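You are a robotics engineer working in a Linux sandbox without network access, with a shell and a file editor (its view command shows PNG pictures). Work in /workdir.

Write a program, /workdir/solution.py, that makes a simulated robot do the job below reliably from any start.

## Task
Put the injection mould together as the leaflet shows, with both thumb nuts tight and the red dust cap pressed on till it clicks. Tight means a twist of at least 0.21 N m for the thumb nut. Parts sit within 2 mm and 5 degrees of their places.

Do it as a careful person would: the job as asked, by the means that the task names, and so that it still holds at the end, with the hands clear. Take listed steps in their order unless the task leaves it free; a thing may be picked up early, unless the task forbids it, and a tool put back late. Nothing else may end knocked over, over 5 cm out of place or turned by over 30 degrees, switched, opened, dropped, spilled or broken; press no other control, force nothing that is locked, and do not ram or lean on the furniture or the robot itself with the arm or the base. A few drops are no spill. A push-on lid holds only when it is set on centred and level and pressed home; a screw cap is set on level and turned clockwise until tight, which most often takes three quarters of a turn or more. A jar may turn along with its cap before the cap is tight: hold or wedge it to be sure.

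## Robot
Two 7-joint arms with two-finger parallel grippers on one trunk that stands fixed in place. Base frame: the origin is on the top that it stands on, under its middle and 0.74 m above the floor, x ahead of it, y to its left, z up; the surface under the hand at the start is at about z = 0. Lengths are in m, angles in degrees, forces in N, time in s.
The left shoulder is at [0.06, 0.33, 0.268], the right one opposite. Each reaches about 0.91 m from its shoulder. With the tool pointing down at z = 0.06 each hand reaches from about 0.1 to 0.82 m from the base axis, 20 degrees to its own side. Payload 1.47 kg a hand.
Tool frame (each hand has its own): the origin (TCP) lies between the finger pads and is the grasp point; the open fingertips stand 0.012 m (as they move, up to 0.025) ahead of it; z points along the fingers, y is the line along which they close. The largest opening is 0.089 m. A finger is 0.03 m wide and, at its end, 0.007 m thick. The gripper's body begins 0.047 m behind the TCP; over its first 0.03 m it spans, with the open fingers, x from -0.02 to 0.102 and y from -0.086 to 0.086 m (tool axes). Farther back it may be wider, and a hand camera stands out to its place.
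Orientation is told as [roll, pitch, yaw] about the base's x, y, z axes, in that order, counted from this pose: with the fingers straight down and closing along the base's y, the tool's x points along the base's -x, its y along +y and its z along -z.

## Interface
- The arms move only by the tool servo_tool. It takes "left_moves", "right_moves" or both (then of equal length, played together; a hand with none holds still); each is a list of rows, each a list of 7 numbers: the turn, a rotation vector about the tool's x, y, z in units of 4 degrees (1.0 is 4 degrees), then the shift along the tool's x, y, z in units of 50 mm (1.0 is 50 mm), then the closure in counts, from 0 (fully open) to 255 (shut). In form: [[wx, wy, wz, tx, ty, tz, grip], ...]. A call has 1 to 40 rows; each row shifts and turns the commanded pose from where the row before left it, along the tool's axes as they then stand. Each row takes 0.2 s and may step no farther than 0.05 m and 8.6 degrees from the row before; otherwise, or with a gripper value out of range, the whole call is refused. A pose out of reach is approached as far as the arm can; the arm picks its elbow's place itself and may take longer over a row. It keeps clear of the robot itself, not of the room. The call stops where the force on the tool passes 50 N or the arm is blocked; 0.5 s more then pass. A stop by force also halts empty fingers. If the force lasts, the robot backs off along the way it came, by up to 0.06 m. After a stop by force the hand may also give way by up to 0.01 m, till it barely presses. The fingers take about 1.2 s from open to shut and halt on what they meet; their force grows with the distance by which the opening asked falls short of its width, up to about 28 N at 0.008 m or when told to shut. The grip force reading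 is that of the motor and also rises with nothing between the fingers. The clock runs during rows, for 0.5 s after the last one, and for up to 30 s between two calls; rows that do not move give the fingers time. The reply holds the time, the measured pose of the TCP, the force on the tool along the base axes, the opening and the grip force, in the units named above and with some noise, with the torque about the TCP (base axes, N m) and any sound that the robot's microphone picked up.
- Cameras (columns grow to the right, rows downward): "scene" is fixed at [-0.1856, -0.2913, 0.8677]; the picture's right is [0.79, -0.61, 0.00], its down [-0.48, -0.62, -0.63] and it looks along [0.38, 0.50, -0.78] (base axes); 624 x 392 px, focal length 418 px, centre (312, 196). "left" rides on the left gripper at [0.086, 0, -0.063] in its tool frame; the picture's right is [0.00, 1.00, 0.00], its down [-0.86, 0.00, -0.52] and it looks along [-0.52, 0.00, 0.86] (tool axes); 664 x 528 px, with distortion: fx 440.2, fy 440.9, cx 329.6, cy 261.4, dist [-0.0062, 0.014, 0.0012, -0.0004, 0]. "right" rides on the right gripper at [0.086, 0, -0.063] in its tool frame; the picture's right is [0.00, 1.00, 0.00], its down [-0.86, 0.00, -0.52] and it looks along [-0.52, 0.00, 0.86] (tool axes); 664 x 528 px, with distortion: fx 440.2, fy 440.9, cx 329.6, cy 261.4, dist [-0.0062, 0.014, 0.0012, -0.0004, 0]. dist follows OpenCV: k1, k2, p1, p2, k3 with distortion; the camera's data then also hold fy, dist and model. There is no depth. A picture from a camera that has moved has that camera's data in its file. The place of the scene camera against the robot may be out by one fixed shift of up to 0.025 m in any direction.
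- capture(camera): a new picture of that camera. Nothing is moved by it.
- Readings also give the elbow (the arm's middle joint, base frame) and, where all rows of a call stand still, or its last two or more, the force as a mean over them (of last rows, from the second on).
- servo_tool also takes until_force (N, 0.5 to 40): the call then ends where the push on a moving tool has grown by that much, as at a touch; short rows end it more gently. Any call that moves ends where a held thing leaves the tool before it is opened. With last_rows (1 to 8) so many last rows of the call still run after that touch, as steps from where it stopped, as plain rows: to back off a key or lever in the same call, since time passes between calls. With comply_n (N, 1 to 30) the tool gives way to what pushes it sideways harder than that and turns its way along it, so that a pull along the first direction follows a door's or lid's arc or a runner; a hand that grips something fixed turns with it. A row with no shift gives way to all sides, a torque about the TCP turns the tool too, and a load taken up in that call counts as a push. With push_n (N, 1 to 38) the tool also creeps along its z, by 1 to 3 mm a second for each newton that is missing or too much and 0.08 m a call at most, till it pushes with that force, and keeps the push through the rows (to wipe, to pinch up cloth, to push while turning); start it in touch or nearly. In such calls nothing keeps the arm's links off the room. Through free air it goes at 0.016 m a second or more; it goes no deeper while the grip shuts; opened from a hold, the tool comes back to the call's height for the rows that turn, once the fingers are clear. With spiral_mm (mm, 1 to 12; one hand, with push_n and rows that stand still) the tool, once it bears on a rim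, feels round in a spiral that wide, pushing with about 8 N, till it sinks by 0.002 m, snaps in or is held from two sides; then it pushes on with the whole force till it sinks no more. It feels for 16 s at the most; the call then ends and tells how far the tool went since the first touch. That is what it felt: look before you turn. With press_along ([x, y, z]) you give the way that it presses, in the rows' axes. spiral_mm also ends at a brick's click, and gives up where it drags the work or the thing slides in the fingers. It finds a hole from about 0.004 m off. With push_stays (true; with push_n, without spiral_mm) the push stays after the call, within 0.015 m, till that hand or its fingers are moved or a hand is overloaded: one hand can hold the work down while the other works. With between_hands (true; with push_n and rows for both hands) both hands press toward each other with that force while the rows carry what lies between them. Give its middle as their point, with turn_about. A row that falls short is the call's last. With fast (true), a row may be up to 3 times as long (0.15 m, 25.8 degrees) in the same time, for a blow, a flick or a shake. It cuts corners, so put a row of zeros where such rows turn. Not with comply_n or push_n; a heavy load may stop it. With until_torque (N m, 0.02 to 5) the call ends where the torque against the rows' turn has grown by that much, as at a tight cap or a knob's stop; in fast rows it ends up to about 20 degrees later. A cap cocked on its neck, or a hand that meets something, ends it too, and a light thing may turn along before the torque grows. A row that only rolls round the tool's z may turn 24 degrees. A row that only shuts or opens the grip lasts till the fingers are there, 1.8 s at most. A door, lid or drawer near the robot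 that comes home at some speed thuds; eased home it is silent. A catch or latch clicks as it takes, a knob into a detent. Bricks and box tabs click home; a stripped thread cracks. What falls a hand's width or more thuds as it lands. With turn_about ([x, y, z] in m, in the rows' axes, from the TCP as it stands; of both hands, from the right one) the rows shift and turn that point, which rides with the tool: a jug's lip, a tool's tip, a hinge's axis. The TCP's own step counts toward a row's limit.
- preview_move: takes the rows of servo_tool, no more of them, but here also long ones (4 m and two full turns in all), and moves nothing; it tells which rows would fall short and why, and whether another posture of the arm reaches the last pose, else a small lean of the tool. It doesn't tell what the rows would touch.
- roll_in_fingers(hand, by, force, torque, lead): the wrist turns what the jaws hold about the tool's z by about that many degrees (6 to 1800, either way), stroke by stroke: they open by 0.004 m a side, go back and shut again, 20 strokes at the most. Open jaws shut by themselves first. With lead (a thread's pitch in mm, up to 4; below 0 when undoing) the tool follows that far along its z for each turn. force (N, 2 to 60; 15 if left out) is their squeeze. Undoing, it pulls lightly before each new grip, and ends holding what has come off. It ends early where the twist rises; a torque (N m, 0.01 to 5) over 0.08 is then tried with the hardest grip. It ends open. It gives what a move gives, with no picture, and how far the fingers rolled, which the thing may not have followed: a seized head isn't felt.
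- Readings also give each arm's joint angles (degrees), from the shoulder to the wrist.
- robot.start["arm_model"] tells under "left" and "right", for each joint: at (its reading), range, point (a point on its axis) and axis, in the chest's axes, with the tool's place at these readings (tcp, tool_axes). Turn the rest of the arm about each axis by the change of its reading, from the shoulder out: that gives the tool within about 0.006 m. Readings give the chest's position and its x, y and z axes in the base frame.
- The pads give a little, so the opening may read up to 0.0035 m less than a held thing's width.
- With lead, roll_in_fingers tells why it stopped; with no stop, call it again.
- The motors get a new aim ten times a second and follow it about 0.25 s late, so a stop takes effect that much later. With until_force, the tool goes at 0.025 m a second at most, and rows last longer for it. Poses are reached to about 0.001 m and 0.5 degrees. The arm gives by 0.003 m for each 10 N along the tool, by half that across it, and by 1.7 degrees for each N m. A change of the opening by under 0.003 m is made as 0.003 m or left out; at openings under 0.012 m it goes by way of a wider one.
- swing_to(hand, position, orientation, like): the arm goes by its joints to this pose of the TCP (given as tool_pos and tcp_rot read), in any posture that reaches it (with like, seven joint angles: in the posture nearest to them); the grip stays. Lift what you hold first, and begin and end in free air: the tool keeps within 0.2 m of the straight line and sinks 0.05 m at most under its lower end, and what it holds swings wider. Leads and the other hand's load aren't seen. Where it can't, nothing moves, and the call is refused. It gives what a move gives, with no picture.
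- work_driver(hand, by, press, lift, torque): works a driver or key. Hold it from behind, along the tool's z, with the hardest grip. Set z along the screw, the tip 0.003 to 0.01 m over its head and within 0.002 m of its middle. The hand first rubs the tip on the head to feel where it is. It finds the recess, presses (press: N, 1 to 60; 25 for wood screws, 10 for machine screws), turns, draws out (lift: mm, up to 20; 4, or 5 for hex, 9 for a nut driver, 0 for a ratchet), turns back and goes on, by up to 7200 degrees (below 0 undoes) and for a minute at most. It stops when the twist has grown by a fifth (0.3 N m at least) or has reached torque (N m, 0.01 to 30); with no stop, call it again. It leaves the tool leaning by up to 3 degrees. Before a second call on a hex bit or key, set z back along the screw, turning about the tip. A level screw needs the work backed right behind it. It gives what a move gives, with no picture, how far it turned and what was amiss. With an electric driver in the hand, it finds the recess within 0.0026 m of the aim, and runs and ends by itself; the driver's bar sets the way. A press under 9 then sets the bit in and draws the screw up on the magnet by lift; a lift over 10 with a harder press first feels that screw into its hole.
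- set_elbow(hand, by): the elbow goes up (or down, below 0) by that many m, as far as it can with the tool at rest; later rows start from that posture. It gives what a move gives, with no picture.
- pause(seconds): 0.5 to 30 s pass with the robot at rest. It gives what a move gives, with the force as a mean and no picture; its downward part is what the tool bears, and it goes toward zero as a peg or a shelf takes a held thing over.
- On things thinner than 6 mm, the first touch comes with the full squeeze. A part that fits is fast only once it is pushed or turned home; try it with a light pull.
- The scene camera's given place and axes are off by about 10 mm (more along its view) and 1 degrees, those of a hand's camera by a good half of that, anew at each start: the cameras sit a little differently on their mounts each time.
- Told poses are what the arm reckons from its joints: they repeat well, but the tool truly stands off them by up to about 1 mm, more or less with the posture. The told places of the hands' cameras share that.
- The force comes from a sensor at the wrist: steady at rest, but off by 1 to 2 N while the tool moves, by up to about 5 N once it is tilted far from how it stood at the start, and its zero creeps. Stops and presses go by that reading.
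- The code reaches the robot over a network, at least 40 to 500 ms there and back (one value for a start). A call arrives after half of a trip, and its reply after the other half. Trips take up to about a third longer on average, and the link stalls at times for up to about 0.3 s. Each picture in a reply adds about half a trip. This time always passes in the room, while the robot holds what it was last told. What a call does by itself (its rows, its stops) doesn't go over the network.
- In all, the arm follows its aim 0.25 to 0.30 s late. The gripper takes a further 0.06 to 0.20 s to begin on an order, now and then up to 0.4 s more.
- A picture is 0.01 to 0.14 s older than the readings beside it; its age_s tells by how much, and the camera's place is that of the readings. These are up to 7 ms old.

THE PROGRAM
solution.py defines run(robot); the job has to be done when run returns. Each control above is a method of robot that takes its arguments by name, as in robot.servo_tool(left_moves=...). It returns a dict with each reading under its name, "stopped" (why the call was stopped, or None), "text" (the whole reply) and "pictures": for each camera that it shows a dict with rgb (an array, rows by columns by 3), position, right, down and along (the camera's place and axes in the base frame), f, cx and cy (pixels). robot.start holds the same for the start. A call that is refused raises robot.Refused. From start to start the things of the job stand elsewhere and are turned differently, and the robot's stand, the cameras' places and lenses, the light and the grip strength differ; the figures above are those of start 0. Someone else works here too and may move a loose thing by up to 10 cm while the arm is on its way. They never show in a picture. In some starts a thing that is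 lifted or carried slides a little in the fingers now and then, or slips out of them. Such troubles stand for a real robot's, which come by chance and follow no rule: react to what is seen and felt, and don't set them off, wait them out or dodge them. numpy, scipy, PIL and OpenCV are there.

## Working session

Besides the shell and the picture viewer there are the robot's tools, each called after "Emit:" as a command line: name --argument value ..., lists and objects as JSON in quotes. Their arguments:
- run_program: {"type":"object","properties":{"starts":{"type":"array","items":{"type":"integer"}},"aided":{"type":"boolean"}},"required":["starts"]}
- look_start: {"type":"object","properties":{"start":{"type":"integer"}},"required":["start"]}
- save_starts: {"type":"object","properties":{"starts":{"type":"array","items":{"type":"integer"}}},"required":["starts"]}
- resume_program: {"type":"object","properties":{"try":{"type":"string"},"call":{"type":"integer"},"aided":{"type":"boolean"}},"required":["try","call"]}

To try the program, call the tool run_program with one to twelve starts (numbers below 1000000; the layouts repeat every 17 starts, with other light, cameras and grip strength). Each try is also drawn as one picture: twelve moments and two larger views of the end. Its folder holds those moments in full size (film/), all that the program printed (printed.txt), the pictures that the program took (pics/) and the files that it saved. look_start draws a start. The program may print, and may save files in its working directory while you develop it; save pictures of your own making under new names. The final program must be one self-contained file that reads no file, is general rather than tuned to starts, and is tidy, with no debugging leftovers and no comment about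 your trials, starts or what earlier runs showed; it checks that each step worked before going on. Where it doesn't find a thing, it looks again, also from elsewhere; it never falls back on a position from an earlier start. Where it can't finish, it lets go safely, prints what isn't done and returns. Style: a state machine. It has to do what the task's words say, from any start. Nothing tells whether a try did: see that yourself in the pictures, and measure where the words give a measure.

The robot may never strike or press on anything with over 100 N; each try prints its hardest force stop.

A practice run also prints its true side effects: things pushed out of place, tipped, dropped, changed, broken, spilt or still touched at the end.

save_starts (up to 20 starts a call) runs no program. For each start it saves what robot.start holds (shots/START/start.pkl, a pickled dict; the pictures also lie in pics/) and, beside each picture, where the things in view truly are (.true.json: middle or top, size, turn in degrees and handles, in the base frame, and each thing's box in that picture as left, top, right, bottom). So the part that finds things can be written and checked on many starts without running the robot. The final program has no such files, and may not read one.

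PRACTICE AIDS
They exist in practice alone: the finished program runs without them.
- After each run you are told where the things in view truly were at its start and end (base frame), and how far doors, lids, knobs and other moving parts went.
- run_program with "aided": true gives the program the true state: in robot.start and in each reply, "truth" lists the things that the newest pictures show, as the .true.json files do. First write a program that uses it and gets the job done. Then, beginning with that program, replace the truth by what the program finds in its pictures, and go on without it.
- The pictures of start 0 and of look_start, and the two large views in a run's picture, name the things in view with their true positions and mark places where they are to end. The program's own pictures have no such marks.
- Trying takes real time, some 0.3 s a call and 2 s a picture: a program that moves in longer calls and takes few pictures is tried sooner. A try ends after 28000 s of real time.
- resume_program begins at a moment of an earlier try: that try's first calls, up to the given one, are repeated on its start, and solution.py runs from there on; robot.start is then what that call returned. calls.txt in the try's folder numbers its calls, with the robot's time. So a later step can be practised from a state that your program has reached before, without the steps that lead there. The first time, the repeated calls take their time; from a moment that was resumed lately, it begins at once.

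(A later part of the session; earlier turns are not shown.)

```bash
cd /workdir && cat src/_head.py src/a_kin.py src/b_room.py src/c_arm.py
```

```text
"""Assemble the injection mould with two arms and their hand cameras.

The program surveys the bench, calibrates both cameras on the mould's base, and then runs a
state machine for each part in the leaflet's order: find it, grasp it, carry it, insert it,
fasten it if need be, and check it in a picture.  A part that has been moved or dropped is
searched for again; one that has fallen over or is out of easy reach is first stood on a free spot.
"""
from collections import Counter
from dataclasses import dataclass
from enum import Enum, auto
from itertools import islice, product

import cv2
import numpy as np
from scipy import ndimage
from scipy.optimize import least_squares
from scipy.spatial.distance import cdist
from scipy.spatial.transform import Rotation
# --------------------------------------------------------------------------
# Geometry helpers
# --------------------------------------------------------------------------
MM = 1e-3
UP = np.array([0.0, 0.0, 1.0])
DOWNWARD = np.diag([-1.0, 1.0, -1.0])
HEADINGS = np.radians(range(0, 360, 15))


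def spin(axis, angle):
    """Rotation matrices about axis 0, 1 or 2 for an array of angles."""
    angle = np.asarray(angle, float)
    out = np.zeros(angle.shape + (3, 3))
    i, j = (axis + 1) % 3, (axis + 2) % 3
    out[..., axis, axis] = 1.0
    out[..., i, i] = out[..., j, j] = np.cos(angle)
    out[..., j, i] = np.sin(angle)
    out[..., i, j] = -out[..., j, i]
    return out


def unit(v):
    return v / np.maximum(np.linalg.norm(v, axis=-1, keepdims=True), 1e-12)


def wrap(angle, period=2 * np.pi):
    return (angle + period / 2) % period - period / 2


def lifted(xy, z):
    return np.array([xy[0], xy[1], z])


def square(reach, step):
    """Level shifts on a square grid."""
    line = np.arange(-round(reach / step), round(reach / step) + 1) * step
    return np.stack(np.meshgrid(line, line, [0.0], indexing="ij"), -1)[:, :, 0]


class Pose:
    """A rigid frame with origin p and axes in the columns of R."""

    def __init__(self, p=(0.0, 0.0, 0.0), R=np.eye(3)):
        self.p, self.R = np.array(p, float), np.array(R, float)

    def __matmul__(self, other):
        return Pose(self.p + self.R @ other.p, self.R @ other.R)

    def inverse(self):
        return Pose(-self.R.T @ self.p, self.R.T)

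    def outward(self, points):
        return np.asarray(points) @ self.R.T + self.p

    def inward(self, points):
        return (np.asarray(points) - self.p) @ self.R

    def shifted(self, shift):
        return Pose(self.p + shift, self.R)

    def raised(self, height):
        return self.shifted(UP * height)

    def nudged(self, six):
        """Shifted and turned by a six-vector given in the frame's own axes."""
        return self @ Pose(six[:3], Rotation.from_rotvec(six[3:6]).as_matrix())

    @property
    def heading(self):
        """The direction of the x axis, or of the z axis' lean for a frame that has been tipped about y."""
        return np.arctan2(-self.R[0, 1], self.R[1, 1])

    @property
    def tilt(self):
        return np.arccos(np.clip(self.R[2, 2], -1, 1))

    @property
    def is_lying(self):
        return abs(self.R[2, 2]) < 0.95


def tool_axes(heading, lean=0.0):
    """Tool pointing down, its camera toward heading, its body leaning that way by lean."""
    return spin(2, heading) @ spin(1, lean) @ np.diag([1.0, -1.0, -1.0])


# --------------------------------------------------------------------------
# The arms: kinematics and a ball model of the robot
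# --------------------------------------------------------------------------
SHOULDER = {"left": np.array([0.06, 0.33, 0.268]), "right": np.array([0.06, -0.33, 0.268])}
JOINT_SIGN = {"left": np.array([-1, 1, -1, 1, -1, 1, -1]), "right": np.ones(7)}
JOINT_LOW = np.radians([-175, -116, -175, -3, -175, -95, -175])
JOINT_HIGH = np.radians([175, 118, 175, 181, 175, 178, 175])
JOINT_AXIS = (2, 1, 2, 1, 2, 1, 2)
UPPER_ARM = np.array([0.0525, 0.0, 0.293])
FOREARM = np.array([-0.0775, 0.0, 0.3425])
WRIST_TO_TCP = np.array([-0.076, 0.0, 0.247])
OTHER = {"left": "right", "right": "left"}

# Balls (x, y, z, radius) in the frame that follows each joint; the last frame is the tool's.
LINK_BALLS = [np.array(balls) * MM for balls in (
    [(0, 10, -50, 48), (0, 10, 0, 50), (0, 50, 0, 48)],
    [(0, 95, 0, 46), (0, 90, 50, 44), (0, 65, 100, 46), (0, 0, 110, 50), (0, 0, 160, 48)],
    [(10, 0, 215, 48), (52, 5, 285, 46), (52, -30, 293, 46)],
    [(0, -80, 0, 42), (-40, -70, 30, 40), (-77, -35, 55, 42), (-77, 0, 70, 42), (-77, 0, 120, 40),
     (-77, 0, 165, 40)],
    [(0, 0, -140, 40), (0, -45, -100, 30), (0, -72, -50, 26), (0, -65, 0, 38)],
    [(0, -10, 0, 40), (-38, 0, 0, 40), (-76, 0, -25, 42), (-76, 0, 10, 42), (-76, 0, 45, 42)],
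    [(0, 0, -160, 42), (0, 16, -120, 40), (0, -16, -120, 40), (0, 22, -80, 36), (0, -22, -80, 36),
     (0, 35, -45, 26), (0, -35, -45, 26), (0, 15, -5, 22), (0, -15, -5, 22),
     (94, 0, -78, 24), (60, 0, -105, 12), (-45, 0, -110, 14)],
)]
LINK_OF_BALL = np.concatenate([[i] * len(balls) for i, balls in enumerate(LINK_BALLS)])
BALL_RADIUS = np.concatenate(LINK_BALLS)[:, 3]
MAY_TOUCH = np.argwhere(LINK_OF_BALL[None] - LINK_OF_BALL[:, None] >= 3)
TRUNK_BALLS = np.array(
    [(60, side * 330, z, 48) for side in (-1, 1) for z in (25, 60, 95, 130, 165)]
    + [(0, 0, 25, 52), (25, 0, 85, 32), (-20, 0, 85, 32), (-65, 0, 85, 32)]
    + [(-0.2 * z, 0, 100 + z, 30) for z in range(0, 700, 50)]) * MM


def link_frames(hand, q):
    """Origins and axes of the frames after each joint, for postures q of shape (n, 7)."""
    p = np.tile(SHOULDER[hand], (len(q), 1))
    R = np.tile(np.eye(3), (len(q), 1, 1))
    frames = []
    for joint, step in enumerate((None, None, None, UPPER_ARM, FOREARM, None, WRIST_TO_TCP)):
        if step is not None:
            p = p + R @ step
        R = R @ spin(JOINT_AXIS[joint], q[:, joint] + (np.pi if joint == 6 else 0.0))
        frames.append((p, R))
    return frames


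def arm_balls(hand, q):
    mirror = (1, JOINT_SIGN[hand][0], 1)
    return np.concatenate([p[:, None] + (balls[:, :3] * mirror) @ R.transpose(0, 2, 1)
                           for (p, R), balls in zip(link_frames(hand, q), LINK_BALLS)], axis=1)


def postures(hand, pose, step=np.radians(4)):
    """All postures within the joint ranges that reach a pose, sampled along the last joint."""
    inward = pose.inward(SHOULDER[hand])
    q7 = wrap(np.arctan2(-inward[1], inward[0]) + np.pi + np.arange(0, 2 * np.pi, step))
    R6 = pose.R @ spin(2, -q7 - np.pi)
    reach = pose.p - R6 @ WRIST_TO_TCP - SHOULDER[hand]
    upper, fore = np.linalg.norm(UPPER_ARM), np.linalg.norm(FOREARM)
    bend = ((reach ** 2).sum(1) - upper ** 2 - fore ** 2) / (2 * upper * fore)
    q4 = (np.arccos(np.clip(bend, -1, 1)) + np.arcsin(UPPER_ARM[0] / upper)
          - np.arcsin(FOREARM[0] / fore))
    R34 = spin(1, q4)
    local, roll, line, pivot = unit(UPPER_ARM + R34 @ FOREARM), R34[..., 2], unit(reach), R6[..., 1]
    across = unit(np.cross(pivot, line))
    along = np.cross(across, pivot)
    share = (local * roll).sum(1) / np.maximum((along * line).sum(1), 1e-9)
    valid = (np.abs(bend) < 0.985) & (np.abs(share) < 1)

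    def basis(first, second):
        third = unit(np.cross(first, second))
        return np.stack([first, np.cross(third, first), third], -1)

    found = []
    for side in (1, -1):
        axis = share[:, None] * along + side * np.sqrt(np.maximum(1 - share ** 2, 0))[:, None] * across
        R3 = basis(line, axis) @ basis(local, roll).transpose(0, 2, 1)
        R56 = (R3 @ R34).transpose(0, 2, 1) @ R6
        q5, q6 = np.arctan2(-R56[:, 0, 1], R56[:, 1, 1]), np.arctan2(-R56[:, 2, 0], R56[:, 2, 2])
        for flip in (1, -1):
            q1 = np.arctan2(flip * R3[:, 1, 2], flip * R3[:, 0, 2])
            q2 = flip * np.arccos(np.clip(R3[:, 2, 2], -1, 1))
            q3 = np.arctan2(flip * R3[:, 2, 1], -flip * R3[:, 2, 0])
            found.append(np.stack([q1, q2, q3, q4, q5, q6, q7], 1)[valid])
    q = np.concatenate(found)
    return q[joint_room(q) > np.radians(3)]


def joint_room(q):
    return np.minimum(q - JOINT_LOW, JOINT_HIGH - q).min(-1)


def robot_clearance(hand, q, other_q):
    """Least gap between an arm in postures q and itself, the trunk and the other arm."""
    balls = arm_balls(hand, q)
    i, j = MAY_TOUCH.T
    own = np.linalg.norm(balls[:, i] - balls[:, j], axis=2) - BALL_RADIUS[i] - BALL_RADIUS[j]
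    centres = np.concatenate([TRUNK_BALLS[:, :3], arm_balls(OTHER[hand], other_q[None])[0]])
    radii = np.concatenate([TRUNK_BALLS[:, 3], BALL_RADIUS])
    moving = LINK_OF_BALL >= 2
    gaps = cdist(balls[:, moving].reshape(-1, 3), centres) - radii
    gaps = gaps.min(1).reshape(len(q), -1) - BALL_RADIUS[moving]
    return np.minimum(own.min(1), gaps.min(1))
# --------------------------------------------------------------------------
# The gripper's shape, obstacles, and paths between postures
# --------------------------------------------------------------------------
FULL_OPENING = 0.0887
PAD_HALF_WIDTH, PAD_LENGTH = 0.015, 0.037
CHANCE = np.random.default_rng(0)
BODY_BALLS = LINK_BALLS[-1][[0, 1, 2, 3, 4, -3, -2, -1]]


def tip_reach(opening):
    """How far the fingertips stand ahead of the TCP; the fingers swing on 55 mm links."""
    return 0.055 * np.sqrt(1 - ((opening / 2 - 0.0089) / 0.055) ** 2) - 0.030


def gripper_balls(opening):
    """Balls (x, y, z, radius) that outline the fingers, the body and the camera, in tool axes."""
    pad, tip = opening / 2 / MM, tip_reach(opening) / MM
    balls = [(x, side * (pad + out), tip - back, radius)
             for side in (-1, 1)
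             for out, back, radius in ((3.5, 2.5, 3.5), (3.5, 8, 3.5), (3.5, 14, 3.5), (7, 24, 7),
                                       (7, 34, 7), (7, 44, 7), (16, 52, 12), (24, 66, 16))
             for x in np.linspace(radius - 15.5, 15.5 - radius, 5)]
    return np.concatenate([np.array(balls) * MM, BODY_BALLS + (0, 0, 0, 8 * MM)])


class Solid:
    """An obstacle: a box with half sizes along its frame's axes, its outline grown by a radius."""

    def __init__(self, pose, half, radius=0.0):
        self.pose, self.half, self.radius = pose, np.array(half, float), radius

    def distance(self, points):
        d = np.abs(self.pose.inward(points)) - self.half
        side = (np.linalg.norm(np.maximum(d[..., :2], 0), axis=-1)
                + np.minimum(d[..., :2].max(-1), 0) - self.radius)
        return (np.hypot(np.maximum(side, 0), np.maximum(d[..., 2], 0))
                + np.minimum(np.maximum(side, d[..., 2]), 0))

    def hides(self, points, eye):
        """Whether the solid lies between each point and an eye."""
        start = self.pose.inward(points)
        way = self.pose.inward(eye) - start + 1e-12
        reach = self.half + (self.radius, self.radius, 0) - 0.1 * MM
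        cuts = np.stack([(-reach - start) / way, (reach - start) / way])
        enter, leave = np.maximum(cuts.min(0).max(-1), 0), np.minimum(cuts.max(0).min(-1), 1)
        if not self.radius:
            return enter < leave
        nearest = np.clip(-(start * way)[..., :2].sum(-1) / (way[..., :2] ** 2).sum(-1), enter, leave)
        return (enter < leave) & (np.linalg.norm((start + nearest[..., None] * way)[..., :2], axis=-1) < reach[0])


ROBOT_FEET = [Solid(Pose((x, y, height / 2)), (0, 0, height / 2), radius) for x, y, radius, height in (
    (0.06, 0.33, 0.064, 0.012), (0.06, 0.33, 0.047, 0.2), (0.06, -0.33, 0.064, 0.012),
    (0.06, -0.33, 0.047, 0.2), (0.0, 0.0, 0.053, 0.1))]


class Backdrop:
    """What stands at the back of the bench: leaflets that lean away from their foot, and a wall."""

    def __init__(self, ys, foot, wall):
        self.ys, self.foot, self.wall = ys, foot, wall

    def distance(self, points):
        x, y, z = np.moveaxis(points, -1, 0)[..., None]
        ahead = np.minimum((self.foot - x) * np.cos(np.pi / 6) + np.minimum(z, 0.3) / 2, self.wall - x)
        return np.sqrt((np.maximum(ahead, 0) ** 2 + (y - self.ys) ** 2).min(-1))


def gap_to(solids, centres, radii):
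    """Least gap between balls (on the last axis but one) and some solids."""
    gap = np.full(centres.shape[:-2], np.inf)
    for solid in solids:
        gap = np.minimum(gap, (solid.distance(centres) - radii).min(-1))
    return gap


def arm_clearance(hand, q, other_q, backdrop):
    """Least gap, for postures q, to the robot and, but for the gripper, to the backdrop and the parts."""
    links = (LINK_OF_BALL >= 2) & (LINK_OF_BALL < 6)
    balls, radii = arm_balls(hand, q)[:, links], BALL_RADIUS[links]
    return np.minimum.reduce([robot_clearance(hand, q, other_q), gap_to([backdrop], balls, radii),
                              (balls[..., 2] - radii).min(1) - 0.05])


def posture_cost(q, clearance):
    """Low for a plain elbow-up posture that is well clear of the robot and of the joints' ends."""
    return (0.25 * np.abs(q[:, 2]) + 0.5 * np.abs(q[:, 4]) + 0.5 * np.maximum(np.abs(q[:, 0]) - 2, 0)
            + 8 * np.maximum(0.2 - joint_room(q), 0) + 60 * np.maximum(0.05 - clearance, 0))


def best_posture(hand, poses, other_q, backdrop, start=None):
    """The first of the cheapest run of like postures through poses that follow each other, and the cost,
    which includes the way there from a posture to start from, if one is given."""
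    runs, cost = None, None
    for pose in poses:
        q = postures(hand, pose)
        q = q[(np.abs(q[:, [2, 4]]).max(1) < 1.4) & (q[:, 5] > 0.2)]
        clearance = arm_clearance(hand, q, other_q, backdrop) if len(q) else np.zeros(0)
        q, clearance = q[clearance > 0.02], clearance[clearance > 0.02]
        if not len(q):
            return None, np.inf
        if runs is None:
            runs, cost = q[:, None], posture_cost(q, clearance)
            continue
        change = cdist(runs[:, -1], q)
        nearest = change.argmin(1)
        step = change.min(1)
        cost = np.maximum(cost, posture_cost(q, clearance)[nearest]) + 0.2 * step
        cost[step > 1.2] = np.inf
        runs = np.concatenate([runs, q[nearest, None]], axis=1)
    if start is not None:
        cost += 0.15 * np.linalg.norm(runs[:, 0] - start, axis=1)
    return runs[cost.argmin(), 0], cost.min()


def plan_swing(hand, start, goal, other_q, bench, load):
    """Postures to swing through from start to goal, clear of everything.  A load is carried in short,
    and so gentle, swings and not much higher than it has to be."""
    carried = np.concatenate([LINK_BALLS[-1], gripper_balls(FULL_OPENING)[2::5], load])
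    ends, clutter = np.array([start, goal]), bench.clutter
    headroom, stride = (0.04, 0.07) if len(load) else (np.inf, np.inf)
    ceiling = link_frames(hand, ends)[-1][0][:, 2].max() + headroom

    def margins(q):
        p, R = link_frames(hand, q)[-1]
        balls = p[:, None] + carried[:, :3] @ R.transpose(0, 2, 1)
        return np.stack([arm_clearance(hand, q, other_q, bench.backdrop) - 0.045,
                         gap_to([bench.backdrop], balls, carried[:, 3]) - 0.03,
                         gap_to(ROBOT_FEET, balls, carried[:, 3]) - 0.015,
                         (balls[..., 2] - carried[:, 3]).min(1) - clutter,
                         ceiling - p[:, 2], 0.1 * (-R[:, 2, 2] - 0.7)], 1)

    lacking = np.minimum(margins(ends), 0) - 0.003

    def line(a, b):
        return np.linspace(a, b, int(np.abs(b - a).max() / 0.08) + 3)

    def is_clear(a, b):
        q = line(a, b)
        nearness = np.clip(2 - cdist(q, ends, "chebyshev") / 0.5, 0, 1)
        return (margins(q) >= (nearness[..., None] * lacking).min(1)).all()

    def legs(a, b):
        p = link_frames(hand, line(a, b))[-1][0]
        straight = np.linspace(p[0], p[-1], len(p))
        if (np.linalg.norm(p - straight, axis=1).max() < 0.1 and p[:, 2].min() > p[[0, -1], 2].min() - 0.02
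                and np.linalg.norm(np.diff(p, axis=0), axis=1).sum() < stride):
            return [b]
        return legs(a, (a + b) / 2) + legs((a + b) / 2, b)

    trees = [[(start, None)], [(goal, None)]]
    path = [start, goal] if is_clear(start, goal) else None
    for attempt in range(600):
        if path:
            return [q for a, b in zip(path, path[1:]) for q in legs(a, b)]
        ceiling += 0.25 * MM
        mix, spread = CHANCE.uniform(0, 1), 0.15 + min(attempt / 200, 0.6)
        q = start + mix * (goal - start) + spread * CHANCE.normal(size=7)
        q[[2, 4, 5]] = 0.3 * q[2], 0.3 * q[4], np.pi - q[1] - q[3]
        if joint_room(q) < 0.05 or margins(q[None]).min() < 0:
            continue
        joined = []
        for tree in trees:
            near = sorted(tree, key=lambda node: np.linalg.norm(node[0] - q))[:3]
            parent = next((node for node in near if is_clear(node[0], q)), None)
            if parent is not None:
                tree.append((q, parent))
                joined.append(tree[-1])
        if len(joined) == 2:
            halves = [[], []]
            for half, node in zip(halves, joined):
                while node is not None:
                    half.append(node[0])
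                    node = node[1]
            path = halves[0][::-1] + halves[1][1:]
    return None
# --------------------------------------------------------------------------
# One arm: readings, moves and its camera
# --------------------------------------------------------------------------
CAMERA_MOUNT = Pose([0.0861, 0.0, -0.063], spin(2, np.pi / 2) @ spin(0, np.radians(-31.15)))
PARKED = {"left": np.radians([135, 15, 0, 80, 0, 85, 0]), "right": np.radians([-135, 15, 0, 80, 0, 85, 0])}


class Setback(Exception):
    """A step did not work out; the state machine decides what to try next."""


class Arm:
    def __init__(self, robot, hand, heard):
        self.robot, self.hand, self.heard = robot, hand, heard
        self.mount = CAMERA_MOUNT
        self.bench_tone = None
        self.base = None
        self.counts = 0.0
        self.note(robot.start)
        self.aim = self.pose

    def note(self, reply):
        """Take the arm's state from a reply."""
        def read(name):
            return np.array(reply[f"{self.hand}_{name}"], float)

        turn = Rotation.from_euler("xyz", read("tcp_rot"), degrees=True).as_matrix()
        self.pose = Pose(read("tool_pos"), turn @ DOWNWARD)
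        self.q = np.radians(read("joint angles")) * JOINT_SIGN[self.hand]
        self.opening = float(read("opening"))
        self.stopped, self.text = reply["stopped"], reply["text"]
        self.listen(reply)

    def listen(self, reply):
        if reply.get("heard"):
            self.heard.append(str(reply["heard"]))

    def rows(self, goals, step):
        """Servo rows that lead along straight lines from the commanded pose through the goals."""
        rows, at = [], self.aim
        for goal in goals:
            turn = Rotation.from_matrix(at.R.T @ goal.R).as_rotvec()
            count = int(max(np.linalg.norm(goal.p - at.p) / step, np.linalg.norm(turn) / 0.1)) + 1
            for k in range(count):
                axes = at.R @ Rotation.from_rotvec(turn * k / count).as_matrix()
                shift = axes.T @ (goal.p - at.p) / count
                rows.append([*np.degrees(turn / count) / 4, *shift / 0.05, self.counts])
            at = goal
        return [[float(value) for value in row] for row in rows]

    def can_follow(self, *goals):
        reply = self.robot.preview_move(**{f"{self.hand}_moves": self.rows(goals, 0.03)})
        self.listen(reply)
        return "fall short" not in reply["text"]

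    def move(self, *goals, step=0.025, rest=0, **options):
        """Move straight through the goals; True if nothing stopped the move."""
        rows = self.rows(goals, step) + [[0.0] * 6 + [self.counts]] * rest
        self.note(self.robot.servo_tool(**{f"{self.hand}_moves": rows}, **options))
        self.aim = self.pose if self.stopped or "push_n" in options else goals[-1]
        return not self.stopped

    def grip(self, opening):
        self.counts = float(np.clip(255 * (1 - opening / FULL_OPENING), 0, 255))
        self.move(self.aim)

    def swing(self, q):
        p, R = (part[0] for part in link_frames(self.hand, q[None])[-1])
        self.note(self.robot.swing_to(
            hand=self.hand, position=p.tolist(),
            orientation=Rotation.from_matrix(R @ DOWNWARD).as_euler("xyz", degrees=True).tolist(),
            like=np.degrees(q * JOINT_SIGN[self.hand]).tolist()))
        self.aim = self.pose if self.stopped else Pose(p, R)
        return not self.stopped

    def roll(self, **options):
        """Turn what lies between the jaws, stroke by stroke; the jaws end open."""
        self.note(self.robot.roll_in_fingers(hand=self.hand, **options))
        self.aim = self.pose
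        self.counts = 255 * (1 - self.opening / FULL_OPENING)

    def wait(self):
        self.note(self.robot.pause(seconds=0.5))

    def look(self):
        """A picture with the arm at rest."""
        self.wait()
        reply = self.robot.capture(camera=self.hand)
        self.listen(reply)
        return View(self, reply["pictures"][self.hand])
```

```bash
cd /workdir && cat src/d_view.py src/e_shape.py src/f_search.py
```

```text
# --------------------------------------------------------------------------
# Pictures: projection, edges and colours
# --------------------------------------------------------------------------
TONE_MIX = np.array([[1 / 3, 1 / 3, 1 / 3], [1, 0, -1], [-0.5, 1, -0.5]], np.float32)
EDGE_WEIGHT = np.array([1.0, 2.0, 2.0], np.float32)
EDGE_FLOOR = 0.02

# Ranges of lightness, warmth and greenness against the bench top's.
COLOURS = {
    "bench": [(-1.0, 0.5), (-0.08, 0.1), (-0.05, 0.05)],
    "steel": [(-0.8, 1.2), (-0.5, -0.14), (-0.15, 0.05)],
    "white": [(-0.1, 0.8), (-0.19, -0.07), (-0.06, 0.03)],
    "black": [(-2.5, -0.15), (-0.6, -0.15), (-0.15, 0.05)],
    "copper": [(-2.0, 1.0), (0.15, 0.85), (-0.17, 0.06)],
    "brass": [(-2.0, 1.0), (0.25, 1.4), (0.08, 0.5)],
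    "red": [(-2.0, 1.0), (0.2, 1.4), (-0.9, -0.2)],
}


def tone_of(rgb):
    """Lightness, warmth and greenness on a log scale, so that shade and colour cast only shift them."""
    return cv2.transform(cv2.log(rgb.astype(np.float32) + 15), TONE_MIX)


def edge_field(tone):
    """Edge directions as doubled angles in complex numbers, of size near 1 on a clear edge."""
    tone = cv2.GaussianBlur(tone, (0, 0), 1.0) * EDGE_WEIGHT
    slope = (cv2.Sobel(tone, -1, 1, 0) + 1j * cv2.Sobel(tone, -1, 0, 1)) / 8
    return ((slope ** 2).sum(2) / ((np.abs(slope) ** 2).sum(2) + EDGE_FLOOR ** 2)).astype(np.complex64)


class View:
    """A picture of a hand's camera, rid of distortion, with the pose of the tool that carries it."""

    def __init__(self, arm, picture):
        self.arm, self.tool, self.opening = arm, arm.pose, arm.opening
        self.focal = np.array([picture["f"], picture.get("fy", picture["f"])])
        self.centre = np.array([picture["cx"], picture["cy"]])
        self.size = np.array(picture["rgb"].shape[1::-1])
        lens = np.array([[self.focal[0], 0, self.centre[0]], [0, self.focal[1], self.centre[1]], [0, 0, 1]])
        maps = cv2.initUndistortRectifyMap(lens, np.array(picture.get("dist", np.zeros(5)), float), None,
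                                           lens, self.size.tolist(), cv2.CV_32FC1)
        self.rgb = cv2.remap(np.ascontiguousarray(picture["rgb"]), *maps, cv2.INTER_CUBIC,
                             borderMode=cv2.BORDER_REPLICATE)
        self.field = edge_field(tone_of(self.rgb))
        self.mount_camera()

    def mount_camera(self):
        """Place the camera by its arm's mount; mark the pixels of the fingers with 1, the border with 2."""
        self.camera = self.tool @ self.arm.mount
        self.cover = np.zeros(self.size[::-1], np.uint8)
        pad, tip = self.opening / 2, tip_reach(self.opening)
        for side in (-1, 1):
            corners = [(x, side * (pad + out * MM), tip - back * MM) for x in (-0.017, 0.017)
                       for out, back in ((-1, -1), (9, -1), (20, 18), (42, 50), (-4, 50))]
            pixels = self.project(self.tool.outward(corners)).astype(np.int32)
            cv2.fillConvexPoly(self.cover, cv2.convexHull(pixels), 1)
        cv2.rectangle(self.cover, (0, 0), (self.size - 1).tolist(), 2, 5)

    def project(self, points, camera=None):
        local = (camera or self.camera).inward(points)
        return local[..., :2] / np.maximum(local[..., 2:], 1e-3) * self.focal + self.centre

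    def at(self, image, pixels):
        column, row = np.moveaxis(np.clip(np.rint(pixels), 0, self.size - 1).astype(int), -1, 0)
        return image[row, column]

    def sees(self, points, pixels):
        """Whether points lie in the picture and not behind a finger."""
        cover = self.at(self.cover, pixels)
        between = np.abs((points - self.tool.p) @ self.tool.R[:, 1]) < self.opening / 2 - 0.5 * MM
        return (cover == 0) | ((cover == 1) & between)

    def usual_tone(self):
        return np.median(tone_of(self.rgb)[self.cover == 0], axis=0)

    def shows(self, colour):
        """The pixels that have a colour."""
        low, high = (np.array(COLOURS[colour]).T + self.arm.bench_tone).astype(np.float32)
        return cv2.inRange(tone_of(cv2.blur(self.rgb, (3, 3))), low, high) > 0

    def normals(self, points, tangents):
        """The pixels of points on a curve, and the curve's normals there."""
        pixels = self.project(points)
        along = unit(self.project(points + 0.1 * MM * tangents) - pixels)
        return pixels, along[..., ::-1] * (1, -1)

    def edges_near(self, pixels, normals, reach):
        """The clearest edge across each normal within some pixels, and how clear it is."""
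        offsets = np.arange(-reach - 3, reach + 3.01, 0.5)
        places = pixels[:, None] + offsets[:, None] * normals[:, None]
        aside = normals[:, None, ::-1] * (1, -1)
        profile = tone_of(np.mean([cv2.remap(self.rgb, (places + k * aside).astype(np.float32), None,
                                             cv2.INTER_LINEAR, borderMode=cv2.BORDER_REPLICATE)
                                   for k in (-1, 0, 1)], axis=0))
        slope = 2 * ndimage.gaussian_filter1d(profile * EDGE_WEIGHT, 1.6, axis=1, order=1)
        slope, offsets = np.linalg.norm(slope, axis=2)[:, 5:-5], offsets[6:-6]
        before, here, after = slope[:, :-2], slope[:, 1:-1], slope[:, 2:]
        clearness = here / (here + 2 * EDGE_FLOOR) * (here >= before) * (here >= after)
        best = np.arange(len(pixels)), (clearness * (1 - 0.5 * (offsets / reach) ** 2)).argmax(1)
        between = 0.25 * (before - after) / np.minimum(before - 2 * here + after, -1e-9)
        return pixels + (offsets[best[1]] + np.clip(between[best], -0.5, 0.5))[:, None] * normals, clearness[best]


def colour_votes(views, colour, points):
    """How many views show a colour at each of some points, and how many see the point."""
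    shown, seen = np.zeros((2, *points.shape[:-1]), np.float32)
    for view in views:
        pixels = view.project(points)
        sees = view.sees(points, pixels) & (np.linalg.norm(points - view.camera.p, axis=-1) < 0.6)
        shown += sees & view.at(view.shows(colour), pixels)
        seen += sees
    return shown, seen
# --------------------------------------------------------------------------
# The things of the job
# --------------------------------------------------------------------------
class Kind:
    """A kind of thing, in mm over its foot: round tiers (radius, low, high) or a slab (x, y, z sizes),
    further rims (x, y, z, radius) that show as edges, the tilts in degrees at which it can rest, and
    a tilt from which it safely drops back upright."""

    def __init__(self, name, colour, count, tiers=(), slab=None, rims=(), tilts=(0,), sway=0, spacing=1.5):
        self.name, self.colour, self.count, self.spacing = name, colour, count, spacing * MM
        self.tiers, self.tilts, self.sway = np.array(tiers).reshape(-1, 3) * MM, np.radians(tilts), np.radians(sway)
        self.is_round = slab is None
        self.blocks = [((low + high) / 2, (0, 0, (high - low) / 2), radius) for radius, low, high in self.tiers]
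        self.grips = [(2 * radius, low, high) for radius, low, high in self.tiers]
        circles = [*np.array(rims).reshape(-1, 4) * MM]
        circles += [(0, 0, z, radius) for radius, *ends in self.tiers for z in ends]
        curves = []
        for x, y, z, radius in circles:
            turns = spin(2, np.linspace(0, 2 * np.pi, int(2 * np.pi * radius / self.spacing), endpoint=False))
            curves.append(((x, y, z) + radius * turns[..., 0], turns[..., 1]))
        if slab:
            half = np.array(slab) / 2 * MM
            self.blocks, self.grips = [(half[2], half, 0.0)], [(2 * half[0], 0.0, 2 * half[2])]
            corners = half * [(1, 1, 2), (-1, 1, 2), (-1, -1, 2), (1, -1, 2)]
            curves += [self.line(a, b) for a, b in zip(corners, np.roll(corners, 1, 0))]
        self.points, self.tangents = map(np.concatenate, zip(*curves))
        self.hull = np.concatenate([self.points, self.points * (1, 1, 0)] if slab else [self.points])
        self.height = self.points[:, 2].max()
        self.middle = UP * self.height / 2

    def line(self, a, b):
        points = np.linspace(a, b, int(np.linalg.norm(b - a) / self.spacing) + 3)[1:-1]
        return points, np.tile(unit(b - a), (len(points), 1))

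    def solids(self, pose):
        return [Solid(pose @ Pose(UP * middle), half, radius) for middle, half, radius in self.blocks]

    def lowest(self, pose):
        return pose.outward(self.hull)[:, 2].min()

    def end_for_end(self, pose):
        return pose @ Pose(2 * self.middle, spin(0, np.pi))

    def resting(self, axes, spot):
        """The pose with given axes that has its middle over a spot and rests at the spot's height."""
        return Pose(lifted(spot - axes @ self.middle, spot[2] - self.lowest(Pose(R=axes))), axes)

    def outline(self, pose, eye, others=()):
        """Points and tangents, in the thing's frame, of the edges that an eye can see."""
        x, y, z = pose.inward(eye)
        curves = [(self.points if self.is_round or z > 0 else self.points * (1, 1, 0), self.tangents)]
        for radius, low, high in self.tiers:
            for side in (-1, 1):
                grazing = np.arctan2(y, x) + side * np.arccos(radius / max(np.hypot(x, y), radius))
                foot = radius * spin(2, grazing)[:, 0]
                curves.append(self.line(lifted(foot, low), lifted(foot, high)))
        points, tangents = map(np.concatenate, zip(*curves))
        for solid in [*(self.solids(pose) if self.is_round else ()), *others]:
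            shown = ~solid.hides(pose.outward(points), eye)
            points, tangents = points[shown], tangents[shown]
        return points, tangents


def mirrored(x, y):
    return sorted({(a * x, b * y) for a in (1, -1) for b in (1, -1)}, reverse=True)


def holes(z, *patterns):
    """Both rims of chamfered holes (x, y, radius, chamfer), mirrored about both axes."""
    return [(*place, z - cut, radius - cut) for x, y, radius, chamfer in patterns
            for place in mirrored(x, y) for cut in sorted({0, chamfer})]


def bores(*circles):
    return [(0, 0, z, radius) for z, radius in circles]


BASE = Kind("mould base", "steel", 1, slab=(72, 200, 30), spacing=3,
            rims=holes(30, (0, 27, 18.2, 1), (16, 56, 7.2, 1)))
PLATE = Kind("cavity plate", "steel", 1, slab=(58, 200, 20), spacing=2,
             rims=holes(20, (0, 0, 7, 0.8), (0, 27, 4.8, 0.6), (16, 56, 7, 0.8), (0, 83, 5.2, 0.8)))
CAVITIES = Kind("cavities under the plate", "steel", 1, rims=holes(20, (0, 27, 15.8, 0)))
PILLAR_BLOCK = Kind("pillar block", "white", 1, slab=(44, 179, 16), spacing=2,
                    rims=holes(16, (0, 22.5, 6.8, 0), (0, 67.5, 6.8, 0)))
PIN_BLOCK = Kind("pin block", "white", 1, slab=(44, 140, 16), spacing=2)
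INSERT = Kind("core insert", "copper", 2, [(17, 0.8, 18), (12.4, 18, 31)], tilts=(0, 90, 114, 180), sway=25,
              rims=bores((32, 11.4), (32, 5.1), (0, 4.2)))
PIN = Kind("core pin", "black", 2, [(4, 1, 43)], rims=bores((44, 2.9), (0, 2.9)), tilts=(0, 90), spacing=1)
PILLAR = Kind("guide pillar", "steel", 4, [(6, 1.8, 40.2)], rims=bores((42, 4.2), (0, 4.2)), tilts=(0, 90),
              spacing=1)
NUT = Kind("thumb nut", "brass", 2, [(8, 0, 7), (14, 7.5, 17.3)], tilts=(0, 52, 90, 180), sway=8,
           rims=bores((18, 13.6), (18, 4.2), (0, 4.2)))
BUSH = Kind("sprue bush", "brass", 1, [(5.9, 1.5, 19.5), (10.9, 19.6, 39)], tilts=(0, 90, 180),
            rims=bores((40, 9.9), (0, 4.5)))
RING = Kind("locating ring", "black", 1, [(18.9, 0, 10)], rims=bores((10, 12), (0, 12)), tilts=(0, 90), sway=32)
CAP = Kind("dust cap", "red", 1, [(13.9, 0, 11.5)], rims=bores((12.5, 13), (0, 11.3)), tilts=(0, 90), sway=32)
SLABS = (PLATE, PILLAR_BLOCK, PIN_BLOCK)
ROUND_PARTS = (CAP, INSERT, BUSH, NUT, RING, PIN, PILLAR)
EITHER_END_UP = (PIN, PILLAR, RING)
PIN_SUNK = 11 * MM


@dataclass(eq=False)
class Thing:
    kind: Kind
    pose: Pose

    @property
    def middle(self):
        return self.pose.outward(self.kind.middle)

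    @property
    def top(self):
        return self.pose.outward(self.kind.hull)[:, 2].max()

    @property
    def solids(self):
        return self.kind.solids(self.pose)

    def is_like(self, other):
        return (self.kind is other.kind and np.linalg.norm(self.middle - other.middle) < 0.01
                and abs(self.pose.tilt - other.pose.tilt) < 0.2)


@dataclass(eq=False)
class Seat:
    """A part's place in the mould's frame, with the heights of its foot where it enters, where it
    comes to rest and where it is home, and the least height of the fingertips over its foot."""
    kind: Kind
    x: float
    y: float
    entry: float
    rest: float
    home: float
    tip: float

    def pose(self, base, z):
        return base @ Pose((self.x, self.y, z))


def leaflet_order():
    steps = [(INSERT, (0, 27), 30, 12, 12, 20), (PIN, (0, 27), 44, 12, 12, 34),
             (PILLAR, (16, 56), 30, 12, 12, 27), (PLATE, (0, 0), 66, 30, 30, 3),
             (NUT, (0, 83), 66, 58, 50, 5), (BUSH, (0, 0), 50, 30.5, 30.5, 23),
             (RING, (0, 0), 71, 50, 50, 2), (CAP, (0, 0), 71, 62, 60.5, 2)]
    return [Seat(kind, *np.array([*place, *heights]) * MM)
            for kind, pattern, *heights in steps for place in mirrored(*pattern)]
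# --------------------------------------------------------------------------
# Finding and measuring things in pictures
# --------------------------------------------------------------------------
CELL = 2.5 * MM
GROUND = square(0.85, CELL)[300:640] + (0.0, 0.05, 0.0)
NO_SHIFT = np.zeros((1, 3))
LEVEL, HEIGHT, FLAT, FREE = (0, 1), (2,), (0, 1, 5), (0, 1, 2, 3, 4, 5)


def support(kind, pose, view, others=(), shifts=NO_SHIFT):
    """For each shift of a pose: how well a picture bears its outline out, and the share of it in sight."""
    points, tangents = kind.outline(pose, view.camera.p, others)
    if not len(points):
        return np.zeros((2, len(shifts)))
    unhidden = len(points) / len(kind.outline(pose, view.camera.p)[0]) if others else 1.0
    points, tangents = pose.outward(points), tangents @ pose.R.T
    normals = view.normals(points, tangents)[1]
    weights = 1 - (tangents * unit(points - view.camera.p)).sum(1) ** 2
    points = points + shifts[:, None]
    pixels = view.project(points)
    seen = view.sees(points, pixels)
    agreement = (view.at(view.field, pixels) * (normals @ (1, -1j)) ** 2).real
    return np.array([(agreement * seen) @ weights / np.maximum(seen @ weights, 1), seen.mean(1) * unhidden])


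def evidence(kind, pose, views, others=()):
    """How well some views together bear a pose out: near 0 for chance, near 1 for a perfect match."""
    agreement, seen = np.array([support(kind, pose, view, others)[:, 0] for view in views]).reshape(-1, 2).T
    return (agreement * seen).sum() / (seen.sum() + 0.05)


def colour_share(kind, pose, views, others):
    """How much of the surface just inside a thing's outline shows the colour of its kind."""
    shown = []
    for view in views:
        points = pose.outward(kind.outline(pose, view.camera.p, others)[0] * (0.8, 0.8, 1))
        pixels = view.project(points)
        shown += view.at(view.shows(kind.colour), pixels)[view.sees(points, pixels)].tolist()
    return np.mean(shown) if shown else 0.0


def fit(kind, pose, views, freedoms, others=(), reaches=(4, 2)):
    """Shift and turn a pose along some of the base's six freedoms till its outline lies on the edges."""
    def match(view, reach):
        points, tangents = kind.outline(pose, view.camera.p, others)
        pixels, normals = view.normals(pose.outward(points), tangents @ pose.R.T)
        seen = view.sees(pose.outward(points), pixels)
        if not seen.any():
            return []
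        return [(view, points[seen], normals[seen], *view.edges_near(pixels[seen], normals[seen], reach))]

    def moved(x):
        six = np.zeros(6)
        six[list(freedoms)] = x
        axes = Rotation.from_rotvec(six[3:] * 0.01).as_matrix() @ pose.R
        return Pose(pose.p + six[:3] * MM + (pose.R - axes) @ kind.middle, axes)

    def misses(x):
        placed = moved(x)
        return np.concatenate([0.1 * x] + [
            clearness * ((view.project(placed.outward(points)) - edges) * normals).sum(1)
            for view, points, normals, edges, clearness in matches])

    for reach in reaches:
        matches = [found for view in views for found in match(view, reach)]
        pose = moved(least_squares(misses, np.zeros(len(freedoms)), loss="cauchy", f_scale=reach / 6, ftol=1e-4).x)
    return pose


def best_shift(kind, pose, views, shifts, others=()):
    shifts = shifts.reshape(-1, 3)
    total = sum(support(kind, pose, view, others, shifts).prod(0) for view in views)
    return pose.shifted(shifts[np.argmax(total)])


def clear_views(kind, pose, views, others, share):
    """The four nearest views that have a given share of a thing in sight."""
    views = sorted(views, key=lambda view: np.linalg.norm(view.camera.p - pose.p))
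    return [view for view in views if support(kind, pose, view, others)[1, 0] > share][:4]


def settle(kind, pose, views, others=(), reach=6 * MM):
    """The best fitting pose at the same height near a guess, and the evidence for it."""
    views = clear_views(kind, pose, views, others, 0.25)
    if not views:
        return pose, 0.0
    pose = best_shift(kind, pose, views, square(reach, max(0.7 * MM, reach / 16)), others)
    if kind.is_round and abs(pose.R[2, 2]) > 0.9:
        pose = fit(kind, pose, views, LEVEL, others, (3, 2))
    else:
        pose = fit(kind, pose, views, FLAT, others, (8, 6, 4, 2))
    return pose, evidence(kind, pose, views, others)


def gauge_height(kind, guess, views, others, below, above):
    """The best fitting pose below or above a guess, or slightly aside, and the evidence for it."""
    aside = np.linspace(-1.5 * MM, 1.5 * MM, 7)[:, None] * unit(np.cross(UP, views[0].camera.p - guess.p))
    pose = best_shift(kind, guess, views, np.arange(-below, above, 0.25 * MM)[:, None, None] * UP + aside, others)
    if kind.is_round:
        poses = [fit(kind, fit(kind, pose, views, HEIGHT, others), views, LEVEL, others)]
    else:
        poses = [fit(kind, start, views, FLAT + HEIGHT, others, (10, 8, 6, 4, 2)) for start in (guess, pose)]
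    return max(((pose, evidence(kind, pose, views, others)) for pose in poses), key=lambda pair: pair[1])


def is_hollow_up(kind, pose, views, others):
    """Whether the plate or the cap lies on its back, which their outlines do not tell: the plate then
    shows its cavities, and the cap is darker within its rim."""
    views = clear_views(kind, pose, views, others, 0.25)
    if kind is PLATE:
        return evidence(CAVITIES, pose, views, others) > 0.5
    top, ring = pose.outward(CAP.middle) + CAP.middle, spin(2, HEADINGS)[..., 0]
    shades = [np.subtract(*(view.at(tone_of(view.rgb)[..., 0], view.project(top + radius * ring))
                            for radius in (12.4 * MM, 9.5 * MM))) for view in views]
    return bool(shades) and np.median(shades) > 0.18


def likely_poses(kind, tilt, views, ground):
    """Poses, best first, at which a thing resting at some tilt would cover a patch of its colour."""
    is_lying = abs(np.cos(tilt)) < 0.9
    rest = kind.resting(spin(1, tilt), np.zeros(3))
    level = rest.outward(kind.middle)[2] if is_lying else kind.height
    shown, seen = colour_votes(views, kind.colour, ground + UP * level)
    headings = np.radians(range(0, 360, 12) if is_lying else [0] if kind.is_round else range(0, 180, 4))
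    stencil = square(np.linalg.norm(kind.points, axis=1).max() + 0.012, CELL) + UP * (level - 2 * MM)
    scores = []
    for heading in headings:
        gap = gap_to(kind.solids(Pose(R=spin(2, heading)) @ rest), stencil[..., None, :], 0.0)
        inside, around = gap <= 0, (gap > 2 * MM) & (gap < 10 * MM)
        scores.append(cv2.filter2D(shown / (seen + 0.3), -1, inside / inside.sum() - 0.6 * around / around.sum()))
    score, turn = np.max(scores, 0), np.argmax(scores, 0)
    peaks = np.argwhere((score == ndimage.maximum_filter(score, 9)) & (score > 0.15))
    return [Pose(ground[i, j], spin(2, headings[turn[i, j]])) @ rest
            for i, j in sorted(peaks, key=lambda peak: -score[tuple(peak)])]


def sight_base(guess, view):
    """The base as one picture of an uncalibrated camera shows it, and the evidence for it."""
    found = [best_shift(BASE, guess.raised(height), [view], square(0.036, 2 * MM)) for height in (-0.01, 0, 0.01)]
    found = [fit(BASE, pose, [view], FREE, reaches=(10, 8, 4, 2, 2)) for pose in found]
    return max(((pose, support(BASE, pose, view).prod()) for pose in found), key=lambda pair: pair[1])


def find_mount(views, found):
    """The camera mount and the pose of the base that explain where each view alone shows the base,
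    and the mean miss in pixels."""
    spots = BASE.points[::8]
    shown = [view.project(pose.outward(spots)) for view, pose in zip(views, found)]
    seen = [view.sees(pose.outward(spots), pixels) for view, pose, pixels in zip(views, found, shown)]

    def unpack(x):
        return (CAMERA_MOUNT.nudged(x[:6] * np.repeat([0.006, 0.008], 3)),
                Pose(lifted(found[0].p[:2] + 0.05 * x[6:8], 0), spin(2, found[0].heading + 0.1 * x[8])))

    def misses(x):
        mount, pose = unpack(x)
        return np.concatenate([x] + [0.3 * (view.project(pose.outward(spots), view.tool @ mount) - pixels)[ok].ravel()
                                     for view, pixels, ok in zip(views, shown, seen)])

    solution = least_squares(misses, np.zeros(9), loss="soft_l1")
    return *unpack(solution.x), np.abs(solution.fun[9:]).mean() / 0.3
```

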